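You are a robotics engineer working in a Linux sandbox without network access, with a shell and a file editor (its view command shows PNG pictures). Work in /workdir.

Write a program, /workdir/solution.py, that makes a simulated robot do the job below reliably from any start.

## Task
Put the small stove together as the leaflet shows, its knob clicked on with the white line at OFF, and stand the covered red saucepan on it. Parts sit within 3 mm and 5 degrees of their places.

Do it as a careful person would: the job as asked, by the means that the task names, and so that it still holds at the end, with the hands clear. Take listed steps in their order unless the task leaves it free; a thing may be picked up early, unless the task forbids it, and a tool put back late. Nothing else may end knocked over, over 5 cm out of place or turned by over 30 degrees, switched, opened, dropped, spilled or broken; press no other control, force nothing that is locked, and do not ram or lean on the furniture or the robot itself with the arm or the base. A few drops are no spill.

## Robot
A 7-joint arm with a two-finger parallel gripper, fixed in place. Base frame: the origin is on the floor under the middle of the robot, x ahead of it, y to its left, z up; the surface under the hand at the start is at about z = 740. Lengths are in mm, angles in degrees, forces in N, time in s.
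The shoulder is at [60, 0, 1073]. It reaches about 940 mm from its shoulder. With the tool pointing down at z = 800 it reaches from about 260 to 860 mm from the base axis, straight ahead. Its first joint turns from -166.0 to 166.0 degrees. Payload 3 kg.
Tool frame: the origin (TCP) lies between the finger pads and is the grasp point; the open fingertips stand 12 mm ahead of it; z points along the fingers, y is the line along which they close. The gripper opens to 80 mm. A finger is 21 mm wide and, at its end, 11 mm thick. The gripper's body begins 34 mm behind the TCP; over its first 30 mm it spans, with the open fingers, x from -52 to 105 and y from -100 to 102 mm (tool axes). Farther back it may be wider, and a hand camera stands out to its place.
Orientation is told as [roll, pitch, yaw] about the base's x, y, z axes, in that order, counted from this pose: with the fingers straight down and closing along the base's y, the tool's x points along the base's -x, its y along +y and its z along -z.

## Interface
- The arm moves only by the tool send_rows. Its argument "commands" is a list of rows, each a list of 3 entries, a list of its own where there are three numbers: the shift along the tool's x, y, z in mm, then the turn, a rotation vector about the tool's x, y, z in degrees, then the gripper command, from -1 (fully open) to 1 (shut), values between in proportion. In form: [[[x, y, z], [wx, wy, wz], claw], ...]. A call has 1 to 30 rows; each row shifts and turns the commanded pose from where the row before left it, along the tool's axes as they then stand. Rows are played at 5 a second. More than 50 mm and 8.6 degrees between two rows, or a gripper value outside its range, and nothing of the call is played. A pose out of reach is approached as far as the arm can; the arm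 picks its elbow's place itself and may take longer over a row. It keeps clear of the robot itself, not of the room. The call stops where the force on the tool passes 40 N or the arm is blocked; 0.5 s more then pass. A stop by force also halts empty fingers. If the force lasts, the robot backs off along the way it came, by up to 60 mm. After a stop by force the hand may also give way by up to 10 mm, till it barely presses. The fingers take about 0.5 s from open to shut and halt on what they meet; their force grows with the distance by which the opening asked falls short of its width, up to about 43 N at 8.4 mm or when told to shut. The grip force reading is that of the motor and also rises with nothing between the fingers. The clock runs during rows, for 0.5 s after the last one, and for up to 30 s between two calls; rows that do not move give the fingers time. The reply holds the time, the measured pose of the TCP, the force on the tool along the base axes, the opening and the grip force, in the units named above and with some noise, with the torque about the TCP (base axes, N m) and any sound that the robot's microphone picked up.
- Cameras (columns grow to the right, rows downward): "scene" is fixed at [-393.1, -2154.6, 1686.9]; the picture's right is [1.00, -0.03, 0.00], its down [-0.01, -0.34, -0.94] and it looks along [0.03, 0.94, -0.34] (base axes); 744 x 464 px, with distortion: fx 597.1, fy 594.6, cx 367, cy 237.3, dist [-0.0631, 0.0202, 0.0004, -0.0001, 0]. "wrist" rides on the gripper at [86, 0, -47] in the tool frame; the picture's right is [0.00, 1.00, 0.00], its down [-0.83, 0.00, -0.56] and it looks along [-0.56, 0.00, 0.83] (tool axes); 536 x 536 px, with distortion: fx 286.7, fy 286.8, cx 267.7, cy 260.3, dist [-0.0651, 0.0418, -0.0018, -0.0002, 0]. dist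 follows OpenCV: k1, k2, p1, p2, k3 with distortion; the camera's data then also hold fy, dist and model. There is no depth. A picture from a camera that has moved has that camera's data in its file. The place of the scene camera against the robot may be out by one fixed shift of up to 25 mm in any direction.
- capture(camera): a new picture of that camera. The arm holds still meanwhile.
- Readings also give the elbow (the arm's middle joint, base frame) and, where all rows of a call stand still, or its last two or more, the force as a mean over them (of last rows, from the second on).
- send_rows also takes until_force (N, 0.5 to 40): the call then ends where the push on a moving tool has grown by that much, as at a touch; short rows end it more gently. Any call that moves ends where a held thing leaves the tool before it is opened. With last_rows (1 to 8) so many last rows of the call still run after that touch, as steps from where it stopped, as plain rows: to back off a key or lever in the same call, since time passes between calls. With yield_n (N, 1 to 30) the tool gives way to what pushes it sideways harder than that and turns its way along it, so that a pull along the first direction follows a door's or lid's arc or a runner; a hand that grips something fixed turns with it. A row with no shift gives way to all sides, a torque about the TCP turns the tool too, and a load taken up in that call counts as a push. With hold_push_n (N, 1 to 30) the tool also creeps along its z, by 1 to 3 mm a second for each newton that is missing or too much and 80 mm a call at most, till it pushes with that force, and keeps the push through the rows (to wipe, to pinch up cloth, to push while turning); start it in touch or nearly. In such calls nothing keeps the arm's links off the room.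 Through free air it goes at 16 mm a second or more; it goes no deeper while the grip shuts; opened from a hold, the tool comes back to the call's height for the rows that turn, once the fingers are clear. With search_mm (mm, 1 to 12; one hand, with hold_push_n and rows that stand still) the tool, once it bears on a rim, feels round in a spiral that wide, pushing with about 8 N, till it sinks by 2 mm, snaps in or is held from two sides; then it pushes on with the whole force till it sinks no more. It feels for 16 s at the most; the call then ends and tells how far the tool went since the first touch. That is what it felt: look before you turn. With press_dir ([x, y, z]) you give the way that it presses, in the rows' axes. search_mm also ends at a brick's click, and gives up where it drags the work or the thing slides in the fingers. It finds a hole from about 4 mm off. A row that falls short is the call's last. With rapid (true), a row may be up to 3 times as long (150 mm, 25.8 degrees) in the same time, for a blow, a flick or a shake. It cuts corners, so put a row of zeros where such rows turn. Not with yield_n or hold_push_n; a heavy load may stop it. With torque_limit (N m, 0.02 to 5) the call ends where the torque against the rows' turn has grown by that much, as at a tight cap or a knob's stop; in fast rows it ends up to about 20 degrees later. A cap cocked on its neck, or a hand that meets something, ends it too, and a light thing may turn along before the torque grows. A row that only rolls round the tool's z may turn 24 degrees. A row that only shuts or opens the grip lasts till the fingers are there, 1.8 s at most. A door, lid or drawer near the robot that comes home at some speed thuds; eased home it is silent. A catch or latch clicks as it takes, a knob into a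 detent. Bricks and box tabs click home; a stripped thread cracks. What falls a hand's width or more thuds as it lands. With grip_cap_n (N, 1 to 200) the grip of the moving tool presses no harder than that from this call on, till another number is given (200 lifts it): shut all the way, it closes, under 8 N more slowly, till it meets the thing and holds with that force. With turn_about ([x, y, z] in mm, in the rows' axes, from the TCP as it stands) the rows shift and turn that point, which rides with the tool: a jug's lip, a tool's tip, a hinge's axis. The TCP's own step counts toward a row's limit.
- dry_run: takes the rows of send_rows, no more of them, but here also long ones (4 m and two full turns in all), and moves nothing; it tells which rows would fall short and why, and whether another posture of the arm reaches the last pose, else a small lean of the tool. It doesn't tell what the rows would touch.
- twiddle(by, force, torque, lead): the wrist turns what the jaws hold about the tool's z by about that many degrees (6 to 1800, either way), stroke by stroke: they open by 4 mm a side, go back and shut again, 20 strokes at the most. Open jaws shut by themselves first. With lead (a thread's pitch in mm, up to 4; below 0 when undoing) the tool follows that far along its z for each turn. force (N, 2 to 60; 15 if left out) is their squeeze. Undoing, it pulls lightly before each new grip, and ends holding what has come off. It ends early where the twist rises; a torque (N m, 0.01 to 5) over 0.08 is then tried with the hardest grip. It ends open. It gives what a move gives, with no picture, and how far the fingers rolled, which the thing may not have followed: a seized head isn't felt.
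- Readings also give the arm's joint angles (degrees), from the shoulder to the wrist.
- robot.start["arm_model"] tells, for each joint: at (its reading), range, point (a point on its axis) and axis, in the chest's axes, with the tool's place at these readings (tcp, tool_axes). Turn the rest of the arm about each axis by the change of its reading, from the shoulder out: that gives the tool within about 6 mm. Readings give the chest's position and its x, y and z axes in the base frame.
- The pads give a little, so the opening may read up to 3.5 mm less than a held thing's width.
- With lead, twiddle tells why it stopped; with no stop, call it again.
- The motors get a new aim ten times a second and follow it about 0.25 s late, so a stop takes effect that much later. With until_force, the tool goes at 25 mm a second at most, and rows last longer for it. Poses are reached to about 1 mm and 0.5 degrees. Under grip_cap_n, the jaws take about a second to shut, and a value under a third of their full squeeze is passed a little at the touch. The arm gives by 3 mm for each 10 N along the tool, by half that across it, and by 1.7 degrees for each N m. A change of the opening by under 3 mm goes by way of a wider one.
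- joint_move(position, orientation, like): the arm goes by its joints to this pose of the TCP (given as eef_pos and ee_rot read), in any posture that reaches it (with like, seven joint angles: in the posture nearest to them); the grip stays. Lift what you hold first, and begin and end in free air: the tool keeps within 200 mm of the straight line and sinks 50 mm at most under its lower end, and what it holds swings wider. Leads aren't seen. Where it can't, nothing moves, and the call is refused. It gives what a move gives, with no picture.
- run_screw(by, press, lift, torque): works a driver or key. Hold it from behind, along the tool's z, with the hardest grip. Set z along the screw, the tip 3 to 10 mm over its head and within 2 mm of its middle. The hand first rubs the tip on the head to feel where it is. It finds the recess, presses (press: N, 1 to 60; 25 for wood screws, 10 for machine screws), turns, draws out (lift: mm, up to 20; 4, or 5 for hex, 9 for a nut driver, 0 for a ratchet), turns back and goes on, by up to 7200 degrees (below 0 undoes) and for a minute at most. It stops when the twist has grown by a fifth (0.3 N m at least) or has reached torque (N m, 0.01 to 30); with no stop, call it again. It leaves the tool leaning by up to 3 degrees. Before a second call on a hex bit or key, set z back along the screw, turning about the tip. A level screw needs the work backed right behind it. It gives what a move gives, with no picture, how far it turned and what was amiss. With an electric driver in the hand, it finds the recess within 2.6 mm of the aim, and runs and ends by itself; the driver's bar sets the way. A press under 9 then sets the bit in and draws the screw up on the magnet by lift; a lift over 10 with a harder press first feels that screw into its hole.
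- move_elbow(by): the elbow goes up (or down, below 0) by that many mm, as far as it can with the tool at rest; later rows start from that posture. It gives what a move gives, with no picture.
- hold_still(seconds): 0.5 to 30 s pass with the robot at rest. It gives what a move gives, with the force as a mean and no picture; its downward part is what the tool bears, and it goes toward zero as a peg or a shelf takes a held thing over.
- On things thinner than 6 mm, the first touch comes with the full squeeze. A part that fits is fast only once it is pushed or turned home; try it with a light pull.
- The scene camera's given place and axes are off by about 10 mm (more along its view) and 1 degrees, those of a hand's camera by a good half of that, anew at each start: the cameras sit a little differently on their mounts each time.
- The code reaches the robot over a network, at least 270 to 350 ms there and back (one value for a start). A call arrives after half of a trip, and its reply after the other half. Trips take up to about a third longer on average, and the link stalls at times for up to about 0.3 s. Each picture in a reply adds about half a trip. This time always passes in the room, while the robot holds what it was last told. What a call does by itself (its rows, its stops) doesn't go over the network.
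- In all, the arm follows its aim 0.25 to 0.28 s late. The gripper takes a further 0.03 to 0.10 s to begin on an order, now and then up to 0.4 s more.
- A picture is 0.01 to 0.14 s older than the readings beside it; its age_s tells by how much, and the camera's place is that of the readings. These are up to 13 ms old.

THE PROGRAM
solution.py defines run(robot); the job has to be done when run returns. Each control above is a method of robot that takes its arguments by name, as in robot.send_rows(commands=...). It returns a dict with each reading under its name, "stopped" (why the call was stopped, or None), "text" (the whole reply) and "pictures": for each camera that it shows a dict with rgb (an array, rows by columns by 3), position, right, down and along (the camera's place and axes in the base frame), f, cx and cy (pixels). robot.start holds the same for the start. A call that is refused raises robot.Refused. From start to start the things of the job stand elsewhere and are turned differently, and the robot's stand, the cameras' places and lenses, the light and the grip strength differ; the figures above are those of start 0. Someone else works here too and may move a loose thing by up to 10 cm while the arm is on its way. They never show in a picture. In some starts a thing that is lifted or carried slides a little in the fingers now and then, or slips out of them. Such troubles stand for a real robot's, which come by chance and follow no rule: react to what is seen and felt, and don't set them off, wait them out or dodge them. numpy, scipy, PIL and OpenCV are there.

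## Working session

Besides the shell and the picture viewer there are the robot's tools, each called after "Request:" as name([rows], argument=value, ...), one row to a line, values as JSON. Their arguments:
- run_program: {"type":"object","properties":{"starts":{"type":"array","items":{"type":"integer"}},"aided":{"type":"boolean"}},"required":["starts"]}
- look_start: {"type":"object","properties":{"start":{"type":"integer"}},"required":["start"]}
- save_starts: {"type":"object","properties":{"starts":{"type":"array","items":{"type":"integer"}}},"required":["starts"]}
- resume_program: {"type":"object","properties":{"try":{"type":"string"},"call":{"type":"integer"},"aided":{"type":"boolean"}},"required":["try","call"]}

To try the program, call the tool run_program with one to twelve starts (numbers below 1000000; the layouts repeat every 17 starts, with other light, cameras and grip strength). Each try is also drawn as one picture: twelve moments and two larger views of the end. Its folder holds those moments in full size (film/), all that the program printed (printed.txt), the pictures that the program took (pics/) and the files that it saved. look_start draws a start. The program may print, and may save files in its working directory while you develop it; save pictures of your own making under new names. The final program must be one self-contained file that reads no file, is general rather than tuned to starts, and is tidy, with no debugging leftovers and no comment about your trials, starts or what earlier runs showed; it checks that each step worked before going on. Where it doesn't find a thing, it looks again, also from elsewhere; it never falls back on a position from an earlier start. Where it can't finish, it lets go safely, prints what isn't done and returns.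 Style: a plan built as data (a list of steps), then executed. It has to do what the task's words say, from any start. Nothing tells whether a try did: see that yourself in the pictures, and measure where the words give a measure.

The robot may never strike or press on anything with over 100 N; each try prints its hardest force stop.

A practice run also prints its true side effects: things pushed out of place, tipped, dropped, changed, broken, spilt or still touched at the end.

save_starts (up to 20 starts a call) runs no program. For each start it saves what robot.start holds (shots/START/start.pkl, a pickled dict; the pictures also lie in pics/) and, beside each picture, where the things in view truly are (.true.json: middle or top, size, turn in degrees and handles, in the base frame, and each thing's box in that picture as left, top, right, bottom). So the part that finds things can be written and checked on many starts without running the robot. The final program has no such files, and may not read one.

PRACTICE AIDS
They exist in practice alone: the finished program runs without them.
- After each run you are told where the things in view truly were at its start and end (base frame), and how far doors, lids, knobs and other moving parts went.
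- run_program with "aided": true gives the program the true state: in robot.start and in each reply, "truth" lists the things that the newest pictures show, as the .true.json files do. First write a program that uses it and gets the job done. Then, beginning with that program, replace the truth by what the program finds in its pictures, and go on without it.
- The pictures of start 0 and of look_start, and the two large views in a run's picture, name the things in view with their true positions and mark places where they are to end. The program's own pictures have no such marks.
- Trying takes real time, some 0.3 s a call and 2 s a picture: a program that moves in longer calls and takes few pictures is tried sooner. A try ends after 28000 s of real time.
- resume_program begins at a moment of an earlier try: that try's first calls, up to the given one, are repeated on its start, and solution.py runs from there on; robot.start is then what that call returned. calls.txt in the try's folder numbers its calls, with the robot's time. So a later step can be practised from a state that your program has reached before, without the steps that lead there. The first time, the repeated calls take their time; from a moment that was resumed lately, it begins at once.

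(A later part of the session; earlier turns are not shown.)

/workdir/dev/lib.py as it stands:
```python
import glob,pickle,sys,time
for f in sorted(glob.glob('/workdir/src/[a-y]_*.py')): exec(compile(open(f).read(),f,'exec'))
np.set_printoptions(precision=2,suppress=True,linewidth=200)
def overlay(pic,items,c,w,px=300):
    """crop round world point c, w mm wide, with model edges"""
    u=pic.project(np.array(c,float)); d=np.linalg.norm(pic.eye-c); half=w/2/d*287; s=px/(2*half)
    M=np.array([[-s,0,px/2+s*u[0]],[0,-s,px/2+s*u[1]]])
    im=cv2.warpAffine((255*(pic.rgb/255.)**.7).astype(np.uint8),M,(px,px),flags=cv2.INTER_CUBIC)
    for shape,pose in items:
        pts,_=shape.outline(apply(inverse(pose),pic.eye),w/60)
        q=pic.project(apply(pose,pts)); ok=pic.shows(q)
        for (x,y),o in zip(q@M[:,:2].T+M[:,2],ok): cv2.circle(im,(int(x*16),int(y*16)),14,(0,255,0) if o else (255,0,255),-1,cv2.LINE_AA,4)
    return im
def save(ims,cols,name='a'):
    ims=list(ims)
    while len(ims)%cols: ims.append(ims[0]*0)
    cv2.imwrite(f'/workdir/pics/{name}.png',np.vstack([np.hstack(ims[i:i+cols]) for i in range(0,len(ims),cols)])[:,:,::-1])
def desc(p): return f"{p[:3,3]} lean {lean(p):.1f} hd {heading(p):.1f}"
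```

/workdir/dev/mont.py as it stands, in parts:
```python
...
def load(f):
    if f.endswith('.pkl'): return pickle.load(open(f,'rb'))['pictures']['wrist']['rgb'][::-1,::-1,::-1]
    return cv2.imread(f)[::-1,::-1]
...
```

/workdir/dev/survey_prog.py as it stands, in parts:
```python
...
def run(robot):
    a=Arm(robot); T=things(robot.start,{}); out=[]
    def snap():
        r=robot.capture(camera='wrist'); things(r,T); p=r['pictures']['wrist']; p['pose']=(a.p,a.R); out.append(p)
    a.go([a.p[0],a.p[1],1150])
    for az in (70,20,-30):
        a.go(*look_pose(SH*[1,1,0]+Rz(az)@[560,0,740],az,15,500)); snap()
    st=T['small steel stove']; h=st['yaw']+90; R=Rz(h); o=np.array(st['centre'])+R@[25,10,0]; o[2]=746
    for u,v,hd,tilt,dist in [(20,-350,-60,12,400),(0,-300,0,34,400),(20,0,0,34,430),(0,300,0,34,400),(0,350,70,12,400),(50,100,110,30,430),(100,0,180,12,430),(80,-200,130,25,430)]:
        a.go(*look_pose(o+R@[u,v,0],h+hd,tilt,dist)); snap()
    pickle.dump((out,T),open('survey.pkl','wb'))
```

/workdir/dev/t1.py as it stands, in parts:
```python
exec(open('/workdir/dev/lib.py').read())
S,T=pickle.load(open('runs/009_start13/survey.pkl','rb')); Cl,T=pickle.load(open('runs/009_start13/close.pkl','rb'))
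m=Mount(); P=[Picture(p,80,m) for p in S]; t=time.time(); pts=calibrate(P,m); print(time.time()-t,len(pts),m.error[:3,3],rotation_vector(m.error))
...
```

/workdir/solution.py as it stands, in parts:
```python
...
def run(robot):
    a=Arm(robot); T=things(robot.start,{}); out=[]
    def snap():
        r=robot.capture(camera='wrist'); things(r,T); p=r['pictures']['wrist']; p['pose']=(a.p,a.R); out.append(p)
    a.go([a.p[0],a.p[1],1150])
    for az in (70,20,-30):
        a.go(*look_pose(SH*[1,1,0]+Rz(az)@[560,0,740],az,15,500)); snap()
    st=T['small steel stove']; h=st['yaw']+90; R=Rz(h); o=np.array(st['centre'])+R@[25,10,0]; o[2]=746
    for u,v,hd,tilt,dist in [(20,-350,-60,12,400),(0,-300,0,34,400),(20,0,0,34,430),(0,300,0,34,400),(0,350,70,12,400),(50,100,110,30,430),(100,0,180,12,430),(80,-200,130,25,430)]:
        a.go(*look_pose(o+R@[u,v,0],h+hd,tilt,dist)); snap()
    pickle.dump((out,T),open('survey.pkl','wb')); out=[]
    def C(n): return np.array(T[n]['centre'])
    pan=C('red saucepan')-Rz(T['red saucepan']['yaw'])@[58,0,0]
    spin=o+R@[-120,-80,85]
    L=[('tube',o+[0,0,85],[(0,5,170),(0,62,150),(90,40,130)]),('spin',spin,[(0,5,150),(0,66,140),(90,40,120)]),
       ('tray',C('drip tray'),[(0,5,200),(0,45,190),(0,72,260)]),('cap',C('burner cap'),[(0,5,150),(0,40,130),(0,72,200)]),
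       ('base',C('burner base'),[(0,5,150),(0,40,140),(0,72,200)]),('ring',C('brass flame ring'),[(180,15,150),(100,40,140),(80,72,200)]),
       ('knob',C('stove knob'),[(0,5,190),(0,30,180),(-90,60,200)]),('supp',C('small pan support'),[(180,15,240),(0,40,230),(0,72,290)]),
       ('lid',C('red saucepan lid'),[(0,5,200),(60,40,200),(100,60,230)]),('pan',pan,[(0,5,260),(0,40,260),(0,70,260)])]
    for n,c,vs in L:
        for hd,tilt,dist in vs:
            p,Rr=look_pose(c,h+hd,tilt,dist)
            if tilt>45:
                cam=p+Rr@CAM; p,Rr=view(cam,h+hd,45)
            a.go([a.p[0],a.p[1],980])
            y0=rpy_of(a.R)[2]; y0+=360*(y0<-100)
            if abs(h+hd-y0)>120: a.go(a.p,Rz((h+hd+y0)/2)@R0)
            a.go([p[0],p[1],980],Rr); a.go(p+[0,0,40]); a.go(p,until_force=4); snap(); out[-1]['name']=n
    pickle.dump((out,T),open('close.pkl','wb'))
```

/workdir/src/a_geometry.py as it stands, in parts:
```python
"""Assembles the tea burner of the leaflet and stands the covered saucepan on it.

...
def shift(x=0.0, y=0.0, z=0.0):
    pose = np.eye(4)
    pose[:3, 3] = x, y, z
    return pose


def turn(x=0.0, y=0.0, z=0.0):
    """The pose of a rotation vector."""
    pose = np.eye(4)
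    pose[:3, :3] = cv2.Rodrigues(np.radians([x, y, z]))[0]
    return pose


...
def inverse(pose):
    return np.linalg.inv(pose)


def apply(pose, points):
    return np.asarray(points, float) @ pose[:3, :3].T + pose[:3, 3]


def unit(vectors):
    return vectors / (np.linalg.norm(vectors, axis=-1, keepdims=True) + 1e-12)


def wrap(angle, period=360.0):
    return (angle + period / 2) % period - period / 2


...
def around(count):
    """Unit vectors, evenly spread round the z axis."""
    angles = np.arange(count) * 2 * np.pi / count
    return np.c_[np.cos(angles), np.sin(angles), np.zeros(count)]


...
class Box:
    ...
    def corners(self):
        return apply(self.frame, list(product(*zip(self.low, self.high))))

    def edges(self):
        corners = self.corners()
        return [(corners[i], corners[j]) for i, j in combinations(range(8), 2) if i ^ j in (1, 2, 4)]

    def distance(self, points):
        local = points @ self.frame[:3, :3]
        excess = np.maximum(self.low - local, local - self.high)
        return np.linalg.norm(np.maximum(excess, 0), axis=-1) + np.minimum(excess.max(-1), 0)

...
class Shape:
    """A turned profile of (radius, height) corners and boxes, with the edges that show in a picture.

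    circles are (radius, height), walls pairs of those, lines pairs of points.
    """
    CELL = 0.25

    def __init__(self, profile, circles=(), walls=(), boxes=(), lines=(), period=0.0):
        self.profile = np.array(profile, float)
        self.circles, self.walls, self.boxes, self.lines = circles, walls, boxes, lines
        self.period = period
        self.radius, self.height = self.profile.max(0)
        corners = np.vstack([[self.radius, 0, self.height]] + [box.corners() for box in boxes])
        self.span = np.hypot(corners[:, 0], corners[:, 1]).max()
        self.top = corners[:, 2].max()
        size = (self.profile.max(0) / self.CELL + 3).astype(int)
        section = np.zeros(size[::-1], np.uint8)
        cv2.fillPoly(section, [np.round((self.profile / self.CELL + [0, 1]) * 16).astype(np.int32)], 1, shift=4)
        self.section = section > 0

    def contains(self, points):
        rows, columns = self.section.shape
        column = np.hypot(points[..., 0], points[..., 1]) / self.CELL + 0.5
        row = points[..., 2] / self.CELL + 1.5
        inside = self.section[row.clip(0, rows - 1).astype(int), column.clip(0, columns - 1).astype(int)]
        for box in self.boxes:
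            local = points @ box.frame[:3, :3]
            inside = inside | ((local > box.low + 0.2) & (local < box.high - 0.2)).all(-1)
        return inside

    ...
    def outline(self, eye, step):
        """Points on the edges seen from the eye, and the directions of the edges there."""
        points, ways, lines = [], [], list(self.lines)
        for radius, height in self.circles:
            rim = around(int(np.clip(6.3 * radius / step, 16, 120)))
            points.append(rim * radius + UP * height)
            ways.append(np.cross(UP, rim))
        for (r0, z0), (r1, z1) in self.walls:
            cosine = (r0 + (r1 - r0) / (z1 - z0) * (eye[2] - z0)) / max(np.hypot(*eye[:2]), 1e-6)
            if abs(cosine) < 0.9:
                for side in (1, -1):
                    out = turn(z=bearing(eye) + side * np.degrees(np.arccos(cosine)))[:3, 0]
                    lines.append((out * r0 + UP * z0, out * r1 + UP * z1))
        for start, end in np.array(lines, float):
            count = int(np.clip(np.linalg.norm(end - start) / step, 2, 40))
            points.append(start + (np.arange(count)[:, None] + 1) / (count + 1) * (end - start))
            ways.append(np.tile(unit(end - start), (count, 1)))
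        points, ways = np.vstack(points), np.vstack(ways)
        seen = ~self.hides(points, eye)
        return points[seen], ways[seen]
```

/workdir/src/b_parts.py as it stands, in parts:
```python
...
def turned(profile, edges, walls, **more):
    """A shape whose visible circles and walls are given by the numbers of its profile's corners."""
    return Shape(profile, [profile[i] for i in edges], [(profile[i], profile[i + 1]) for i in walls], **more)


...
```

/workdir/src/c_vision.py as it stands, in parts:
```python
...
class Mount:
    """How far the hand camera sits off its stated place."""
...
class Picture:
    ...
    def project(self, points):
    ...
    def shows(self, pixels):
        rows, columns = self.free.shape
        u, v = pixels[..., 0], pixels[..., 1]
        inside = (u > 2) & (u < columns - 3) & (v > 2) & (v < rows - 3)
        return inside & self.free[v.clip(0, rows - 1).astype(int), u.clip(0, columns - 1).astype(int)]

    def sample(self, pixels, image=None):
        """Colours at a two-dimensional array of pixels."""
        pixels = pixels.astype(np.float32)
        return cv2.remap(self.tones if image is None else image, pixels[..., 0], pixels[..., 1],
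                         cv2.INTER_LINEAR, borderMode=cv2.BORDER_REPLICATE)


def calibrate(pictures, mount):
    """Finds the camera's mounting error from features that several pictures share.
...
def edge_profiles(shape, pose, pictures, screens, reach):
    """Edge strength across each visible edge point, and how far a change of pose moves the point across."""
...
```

View /workdir/pics/a.png

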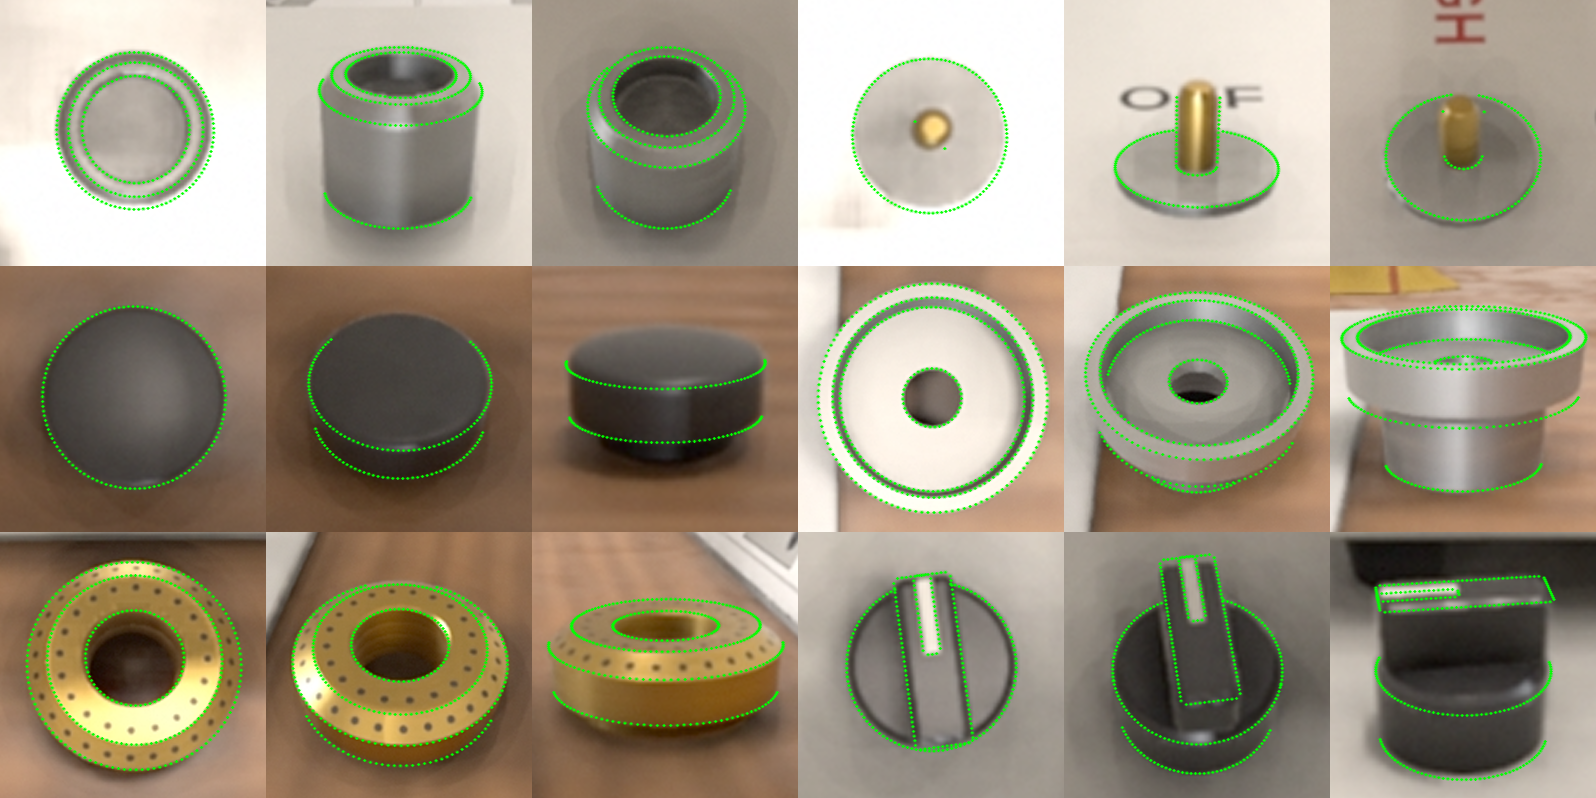

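View /workdir/pics/b.png

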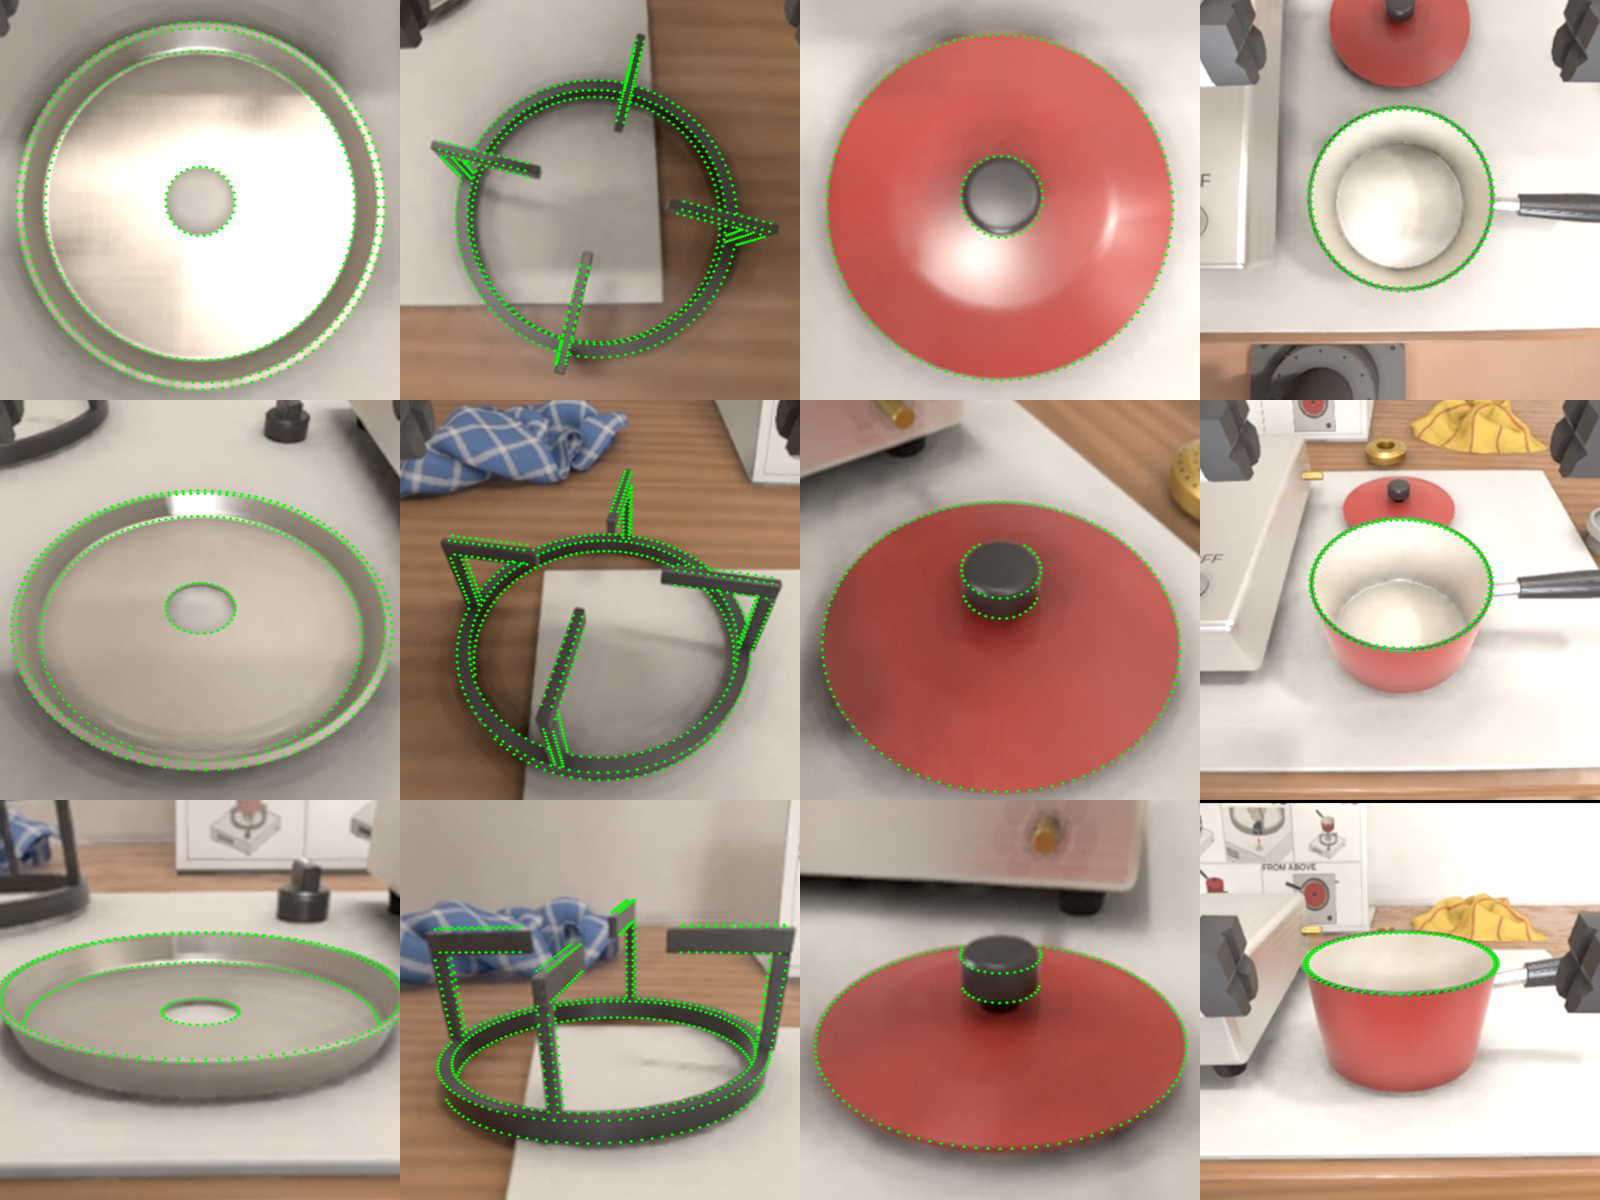

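```bash
cd /workdir; python3 - <<'EOF'
s=open('src/a_geometry.py').read()
s=s.replace("""        self.section = section > 0
""","""        self.section = cv2.erode(section, np.ones((3, 3), np.uint8)) > 0
""")
s=s.replace("circles are (radius, height), walls pairs of those, lines pairs of points.","circles are (radius, height), walls pairs of those, lines pairs of points, rods pairs of (point, radius).")
s=s.replace("boxes=(), lines=(), period=0.0):","boxes=(), lines=(), rods=(), period=0.0):")
s=s.replace("self.circles, self.walls, self.boxes, self.lines = circles, walls, boxes, lines","self.circles, self.walls, self.boxes, self.lines, self.rods = circles, walls, boxes, lines, rods")
s=s.replace("""        for start, end in np.array(lines, float):""","""        for (start, r0), (end, r1) in self.rods:
            out = unit(np.cross(np.subtract(end, start), eye - start))
            lines += [(start + side * r0 * out, end + side * r1 * out) for side in (1, -1)]
        for start, end in np.array(lines, float):""")
s=s.replace("(local > box.low + 0.2) & (local < box.high - 0.2)","(local > box.low + 0.3) & (local < box.high - 0.3)")
open('src/a_geometry.py','w').write(s)
EOF
cat > dev/t2.py <<'EOF'
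exec(open('/workdir/dev/lib.py').read())
S,T=pickle.load(open('runs/009_start13/survey.pkl','rb')); Cl,T=pickle.load(open('runs/009_start13/close.pkl','rb'))
m=Mount(); P=[Picture(p,80,m) for p in S]; calibrate(P,m)
def quality(sh,pose,pics):
    pr,sl=edge_profiles(sh,pose,pics,(),4.0); ticks=np.arange(pr.shape[1])*.5-4
    sat=pr**2/(pr**2+.06**2); sat=np.sqrt(pr)
    k=np.exp(-.5*(ticks/.6)**2); k/=k.sum()
    return (sat@k).mean()
def sup(ri,ro,h,a0,a1,t,az,top,p0,p1):
    A=[Box((a0,a1),(-t,t),(az,top),y) for y in (0,90,180,270)]; B=[Box((p0,p1),(-t,t),(h,az),y) for y in (0,90,180,270)]
    return turned([(ri,0),(ro,0),(ro,h),(ri,h)],(0,1,2,3),(),period=90,boxes=A+B,lines=[e for b in A+B for e in b.edges() if np.linalg.norm(e[1]-e[0])>6])
def pan(rb,zb,x0,z0,r0,x1,z1,r1):
    return turned([(0,0),(53,0),(rb,zb),(62,69.5),(59.8,69.5),(54,4),(0,3)],(3,4),(2,),period=360,rods=[(((x0,0,z0),r0),((x1,0,z1),r1))])
def base(rl,zf,ri,zfl): return turned([(14.8,0),(rl,0),(rl,zf),(29,zf),(29,30),(25.3,30),(ri,zfl),(7.8,23),(7.8,18),(14.8,18)],(1,3,4,5,6,7),(1,3))
def ring(z0,z1,r2,z2,r3,z3): return turned([(13,0),(23.5,0),(23.5,z0),(29,z0),(29,z1),(r2,z2),(r3,z3)],(3,4,5,6),(3,))
def cap(r,z0,z1,rp,zp): return turned([(0,0),(rp,0),(rp,zp),(r,z0),(r,z1),(r-2,z1+1),(0,16)],(1,3,4),(3,))
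def knob(r,z,l,w,top,l0,l1,lw):
    A=Box((-l,l),(-w,w),(z,top)); B=Box((l0,l1),(-lw,lw),(top,top+.2))
    return turned([(0,0),(r,0),(r,z),(0,z)],(1,2),(1,),period=360,boxes=[A],lines=[e for b in (A,B) for e in b.edges() if max(e[0][2],e[1][2])==b.high[2] and np.linalg.norm(e[1]-e[0])>2])
def spin(r,z,rs,top): return turned([(0,0),(r,0),(r,z),(rs,z),(rs,top),(0,top)],(1,2,3,4),(3,))
def tube(r,zc,rt,ri): return turned([(0,0),(r,0),(r,zc),(rt,22),(ri,22),(ri,14),(0,14)],(1,2,3,4),(1,))
def lid(r,z0,z1): return turned([(0,0),(57,0),(57,7),(64,7),(64,9),(35,17),(6,20),(6,z0),(r,z0),(r,z1),(r-2,z1+1.3),(0,37)],(4,8,9),(8,))
jobs={'supp':(sup,[78,85,10,32,85,2,54,64,78,85],shift(660.6,398.4,746)@turn(z=-104.4)@turn(x=0)),
'pan':(pan,[56,4,80,64,7,170,72,9.5],shift(455.6,-202.3,746)@turn(z=-94.3)),
'base':(base,[21,20,24.6,23],shift(569.4,-430,740)),'ring':(ring,[6,16,23,20,13,19.5],shift(761,-189.4,740.3)),'cap':(cap,[16.5,6,14,11,5.9],shift(413.7,478.6,740)),
'knob':(knob,[16,13.5,15,5,28,1,15,1.5],shift(628.6,180.7,746.2)@turn(z=7)),'spin':(spin,[12,2,3,13],shift(439.3,-64.2,821.2)),'tube':(tube,[14,19.5,11.8,9.4],shift(562.2,17.7,821.2)),'lid':(lid,[13,25,35.3],shift(622.4,-204.2,746))}
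ims=[]
for n,(b,d,g) in jobs.items():
    pics=[Picture(p,80,m) for p in Cl if p['name']==n]; d=np.array(d,float)
    for it in range(2):
        g=fit(b(*d),g,pics,(2,2,2,4,4,2) if n=='supp' else (1,1,.03,.02,.02,2)).pose
        for i in range(len(d)):
            c=np.arange(-3,3.01,.5) if it==0 else np.arange(-.6,.61,.2)
            if n=='supp' and i in(3,) and it==0: c=c*2
            q=[quality(b(*(d+np.eye(len(d))[i]*e)),g,pics)-1e-4*e*e for e in c]; d[i]+=c[np.argmax(q)]
    f=fit(b(*d),g,pics,(2,2,2,4,4,2)); print(n,d,desc(f.pose),round(f.score,2))
    if n in('supp','pan','knob','cap'): ims+=[overlay(p,[(b(*d),f.pose)],apply(f.pose,[50*(n=='pan'),0,b(*d).top/2]),{'supp':220,'pan':300}.get(n,50),400) for p in pics]
save([ims[j*3+i] for i in range(3) for j in range(4)],4)
EOF
python3 dev/t2.py
```

```text
supp [77.8 84.8 11.  32.4 86.4  2.2 53.8 63.  79.4 86.3] [660.4  398.55 746.33] lean 3.6 hd -104.2 0.62
pan [ 56.9   6.1  82.1  60.4   8.3 170.5  71.5   9.7] [ 455.5  -202.31  745.93] lean 0.3 hd -94.0 0.8
base [21.  20.  24.6 23. ] [ 569.45 -429.97  740.26] lean 0.1 hd 0.0 0.76
ring [ 6.2 16.3 22.8 20.2 13.  19.3] [ 761.02 -189.18  740.2 ] lean 0.0 hd 0.0 0.6
cap [16.2  6.2 14.3  9.4  5.9] [414.26 478.47 739.95] lean 1.1 hd 0.0 0.6
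knob [15.8 13.8 14.3  5.5 28.   0.3 15.   1.3] [628.49 180.65 746.5 ] lean 1.0 hd 5.9 0.65
spin [11.8  2.2  2.8 13.5] [439.54 -64.17 821.41] lean 0.1 hd -0.0 0.61
tube [13.8 18.7  9.3  9.4] [562.2   17.72 821.26] lean 0.3 hd 0.0 0.6
lid [12.5 25.  35.3] [ 622.39 -204.24  746.01] lean 0.2 hd 0.0 0.74
```

View /workdir/pics/a.png

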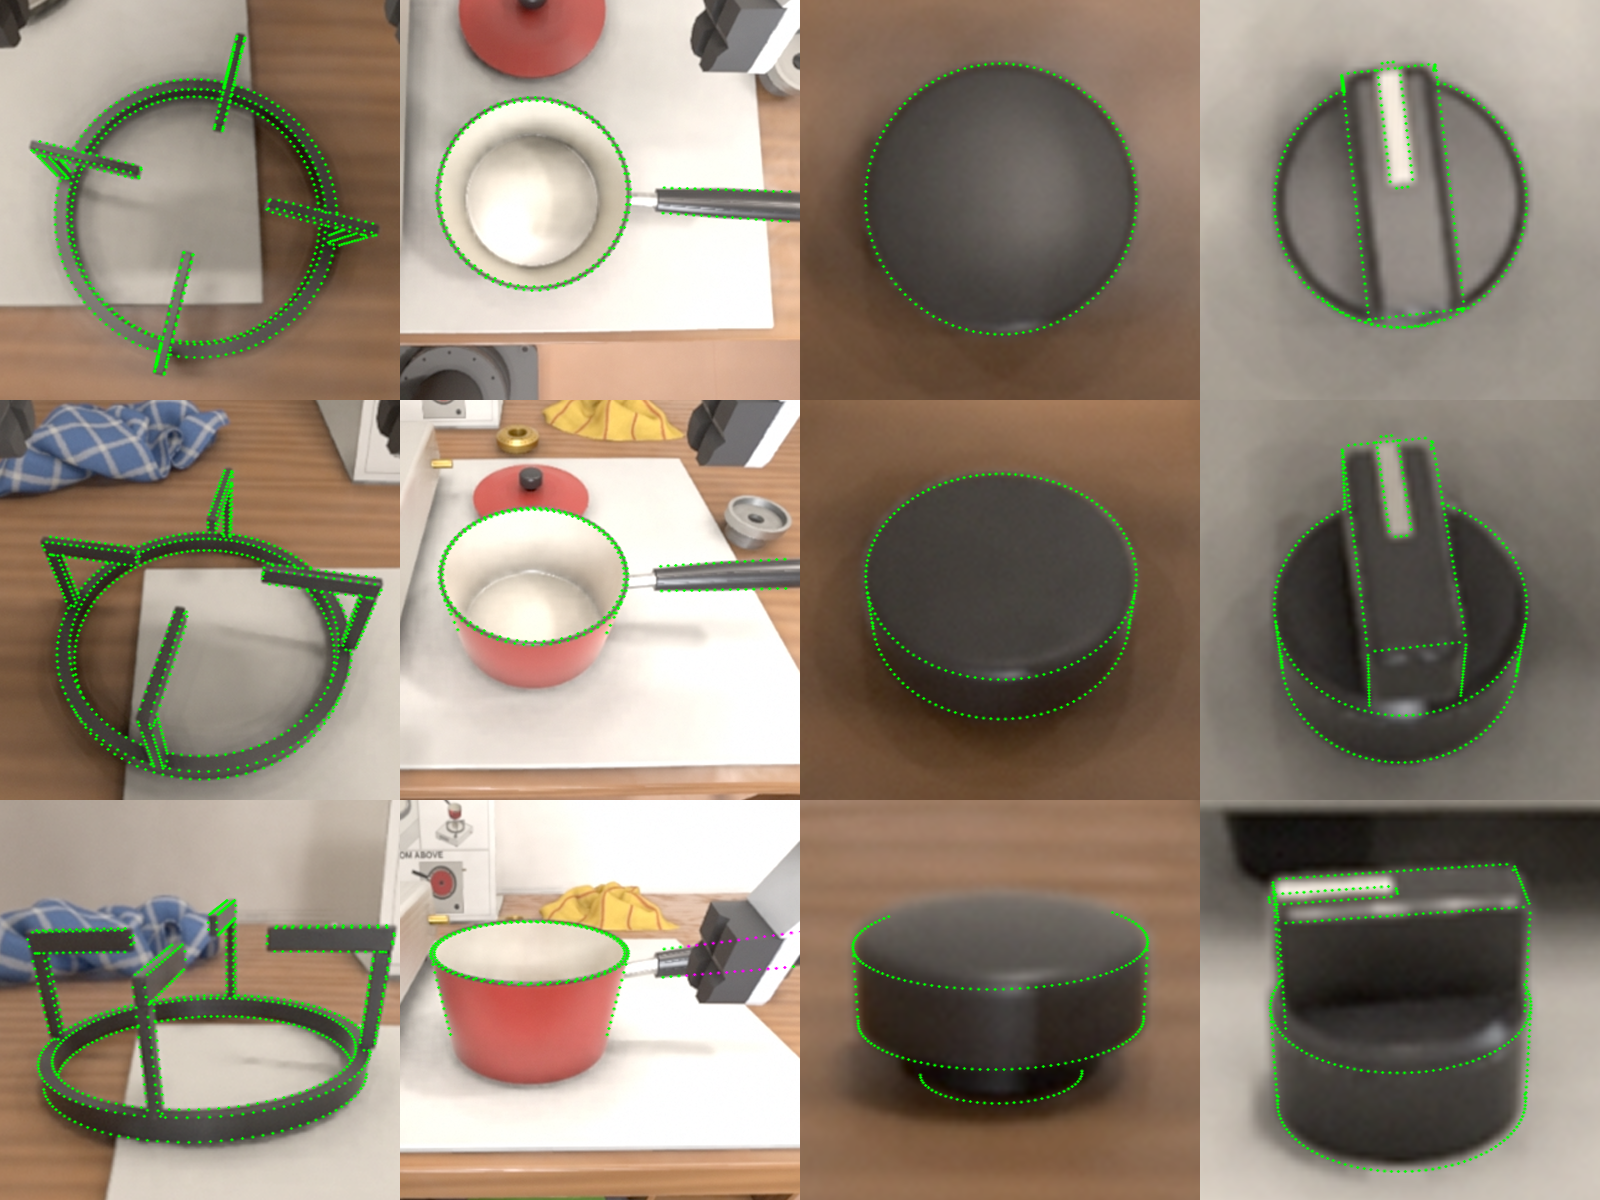

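```bash
cd /workdir; cat > src/b_parts.py <<'EOF'


# ---------------------------------------------------------------- the things of the job

def turned(profile, edges, walls, **more):
    """A shape whose visible circles and walls are given by the numbers of its profile's corners."""
    return Shape(profile, [profile[i] for i in edges], [(profile[i], profile[i + 1]) for i in walls], **more)


def edges_of(boxes, shortest, above=0.0):
    return [(a, b) for box in boxes for a, b in box.edges()
            if np.linalg.norm(b - a) > shortest and max(a[2], b[2]) > above]


# The stove's frame lies on the board under the burner tube, x to the stove's back.
DECK = 75.0
SPINDLE_PLACE = shift(-123.0, -82.0, DECK)
STOVE_BODY = Box((-155, 105), (-120, 120), (0, DECK))
STOVE_INLET = Box((58, 72), (-141, -120), (35, 55))
WORK_AREA = Box((-260, 260), (-600, 600), (-20, 200))

TUBE = turned([(0, 0), (13.8, 0), (13.8, 19.5), (11.8, 22), (9.4, 22), (9.4, 14), (0, 14)], (1, 2, 3, 4), (1,))
SPINDLE = turned([(0, 0), (11.8, 0), (11.8, 2.2), (2.8, 2.2), (2.8, 13.5), (0, 14)], (1, 2, 3), (3,))
TRAY = turned([(15, 0), (70, 0), (76, 14), (73.4, 14), (67.7, 3), (15, 3)], (2, 3, 4, 5), ())
BASE = turned([(14.8, 0), (21, 0), (21, 20), (29, 20), (29, 30), (25.3, 30), (24.6, 23), (7.8, 23), (7.8, 19),
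               (14.8, 19)], (1, 3, 4, 5, 6, 7), (1, 3))
RING = turned([(13, 0), (23.5, 0), (23.5, 6), (29, 6), (29, 16.2), (22.8, 20.1), (13, 19.2)], (3, 4, 5, 6), (3,))
CAP = turned([(0, 0), (12, 0), (12, 6.2), (16.3, 6.2), (16.3, 14.4), (14, 15.2), (0, 16)], (3, 4), (3,))

SUPPORT_BARS = [Box(x, (-2.2, 2.2), z, yaw) for yaw in (0, 90, 180, 270)
                for x, z in (((32.4, 86.4), (54.8, 64)), ((79.4, 86.4), (12, 54.8)))]
SUPPORT = turned([(77.9, 0), (84.9, 0), (84.9, 12), (77.9, 12)], (0, 1, 2, 3), (), period=90,
                 boxes=SUPPORT_BARS, lines=edges_of(SUPPORT_BARS, 6))

KNOB_RIDGE = Box((-14.4, 14.4), (-5.5, 5.5), (14, 28.3))
KNOB_LINE = Box((0.3, 14.4), (-1.3, 1.3), (28.3, 28.4))
KNOB = turned([(0, 0), (15.8, 0.8), (15.8, 14), (0, 14)], (1, 2), (1,), period=360, boxes=[KNOB_RIDGE],
              lines=edges_of([KNOB_RIDGE], 2, above=28) + edges_of([KNOB_LINE], 2, above=28.35))

PAN = turned([(0, 0), (52, 0), (56.2, 5), (62, 69.5), (59.8, 69.5), (54, 5), (0, 3)], (3, 4), (2,), period=360,
             boxes=[Box((62, 177), (-5, 5), (63, 69))], rods=[(((82, 0, 61), 8.0), ((170, 0, 71.5), 9.6))])
LID = turned([(0, 0), (57, 0), (57, 7), (64, 7), (64, 9), (35, 17), (6, 20), (6, 25), (12.6, 25), (12.6, 35.3),
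              (11, 36.6), (0, 37)], (4, 8, 9), (8,))
EOF
cat > dev/data.py <<'EOF'
exec(open('/workdir/dev/lib.py').read())
import json,os
def surveys():
    for f in sorted(glob.glob('/workdir/runs/00[789]_*/survey.pkl'),key=lambda f:int(f.split('start')[1].split('/')[0])):
        s=int(f.split('start')[1].split('/')[0]); S,T=pickle.load(open(f,'rb')); m=Mount()
        c=f.replace('survey','mount')
        if not os.path.exists(c):
            pts=calibrate([Picture(p,80,m) for p in S],m); pickle.dump((m.error,pts),open(c,'wb'))
        m.error,pts=pickle.load(open(c,'rb'))
        st=T['small steel stove']; F=shift(*st['centre'][:2],746)@turn(z=st['yaw']+90)@shift(25,10,0)
        yield s,S,[Picture(p,80,m) for p in S],T,F,pts
NAMES={'tray':'drip tray','base':'burner base','ring':'brass flame ring','cap':'burner cap','support':'small pan support','knob':'stove knob','pan':'red saucepan','lid':'red saucepan lid'}
EOF
cat > dev/t3.py <<'EOF'
exec(open('/workdir/dev/data.py').read())
def colour(p):
    rgb=p.rgb.astype(np.float32); f=rgb[p.free]; mx=f.max(1); sat=1-f.min(1)/(mx+1)
    k=(sat<.3)&(mx<245)&(mx>60); w=np.median(f[k]/f[k].mean(1,keepdims=True),0); lvl=np.median(f[k].mean(1))
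    return rgb/w/lvl,w,lvl
from collections import defaultdict
D=defaultdict(list); W=[]
for s,S,P,T,F,pts in surveys():
    for p in P:
        c,w,l=colour(p); W.append((s,*w,l))
        def add(n,X):
            u=p.project(X); ok=p.shows(u)
            loc=apply(inverse(F),X); e=apply(inverse(F),p.eye); seg=loc[:,None]+np.linspace(.02,1,60)[:,None]*(e-loc)[:,None]
            ok&=~(STOVE_BODY.distance(seg)<0).any(1)
            if ok.mean()>.8: 
                v=np.median(p.sample(u[None],c)[0][ok],0); h,sa,va=cv2.cvtColor(v[None,None].astype(np.float32),cv2.COLOR_RGB2HSV)[0,0]; D[n].append((wrap(h),sa,va))
        for n,r,dz in (('ring',19,9),('base',16,8),('cap',8,7),('knob',11,0),('lid',42,-4),('tray',45,-4)):
            add(n,np.array(T[NAMES[n]]['centre'])+around(16)*r+UP*dz)
        add('wood',apply(F,around(16)*20+[-100,540,-6])); add('wood',apply(F,around(16)*20+[-100,-540,-6]));add('board',apply(F,around(16)*10+[-185,0,0]))
        if 'yellow napkin' in T: add('napkin',np.array(T['yellow napkin']['centre'])+around(16)*30)
for n,v in D.items(): v=np.array(v); print(n,len(v),*[np.percentile(v[:,i],[0,5,50,95,100]) for i in range(3)])
W=np.array(W)
for s in (0,1,2,12): print(W[W[:,0]==s][:,[1,3,4]].T)
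EOF
time python3 dev/t3.py
```

```text
cap 69 [-167.05 -136.86  -28.63   29.99  145.51] [0.01 0.02 0.04 0.16 0.25] [0.15 0.17 0.26 0.46 0.77]
tray 73 [-170.31 -157.29   33.27  100.71  177.57] [0.01 0.02 0.08 0.14 0.16] [0.62 0.7  1.   1.83 2.1 ]
wood 91 [10.33 16.43 25.17 26.51 27.72] [0.15 0.25 0.52 0.56 0.58] [0.45 0.51 0.77 1.21 1.69]
ring 68 [34.58 36.74 38.93 41.46 43.56] [0.57 0.6  0.64 0.68 0.72] [0.58 0.65 0.8  1.11 1.31]
knob 74 [-158.54 -133.07  -19.71   29.83   54.69] [0.01 0.01 0.05 0.11 0.17] [0.14 0.16 0.21 0.35 0.52]
lid 86 [-0.48  1.53  2.58  3.63  3.97] [0.59 0.63 0.7  0.73 0.74] [0.67 0.78 0.95 1.07 1.13]
board 40 [-166.84 -160.96 -146.7   132.39  157.8 ] [0.   0.   0.02 0.05 0.1 ] [0.79 0.83 1.05 1.29 1.56]
base 59 [-176.95 -168.99 -146.07  171.3   175.52] [0.   0.01 0.03 0.08 0.12] [0.53 0.58 0.94 1.22 1.38]
napkin 35 [26.62 28.2  37.69 40.27 40.47] [0.68 0.68 0.72 0.77 0.78] [0.69 0.73 0.86 1.03 1.12]
[[  1.08   1.05   1.05   1.05   1.05   1.05   1.06   1.06   1.05   1.05   1.05]
 [  0.93   0.95   0.95   0.95   0.95   0.95   0.94   0.94   0.95   0.95   0.95]
 [129.33 139.   170.67 170.33 153.33 163.   141.67 145.67 162.33 196.   154.67]]
[[  1.12   1.04   1.03   1.03   1.04   1.04   1.04   1.03   1.04   1.03   1.04]
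 [  0.89   0.96   0.97   0.97   0.95   0.96   0.95   0.96   0.96   0.96   0.96]
 [ 98.   153.   170.67 161.   150.67 160.67 138.67 135.33 150.33 188.67 147.  ]]
[[  1.12   1.12   1.1    1.12   1.12   1.12   1.12   1.12   1.12   1.12   1.12]
 [  0.86   0.87   0.88   0.87   0.87   0.86   0.86   0.86   0.86   0.87   0.86]
 [157.   159.   152.67 164.33 161.33 162.67 166.67 155.33 153.33 182.67 150.33]]
[[  1.05   1.05   1.03   1.05   1.05   1.05   1.06   1.06   1.05   1.04   1.05]
 [  0.92   0.93   0.95   0.93   0.93   0.92   0.92   0.92   0.93   0.94   0.93]
 [174.   184.33 107.   184.33 170.   183.67 173.   177.   173.33 197.67 174.  ]]
real	0m57.190s
user	1m10.282s
sys	0m3.846s
```

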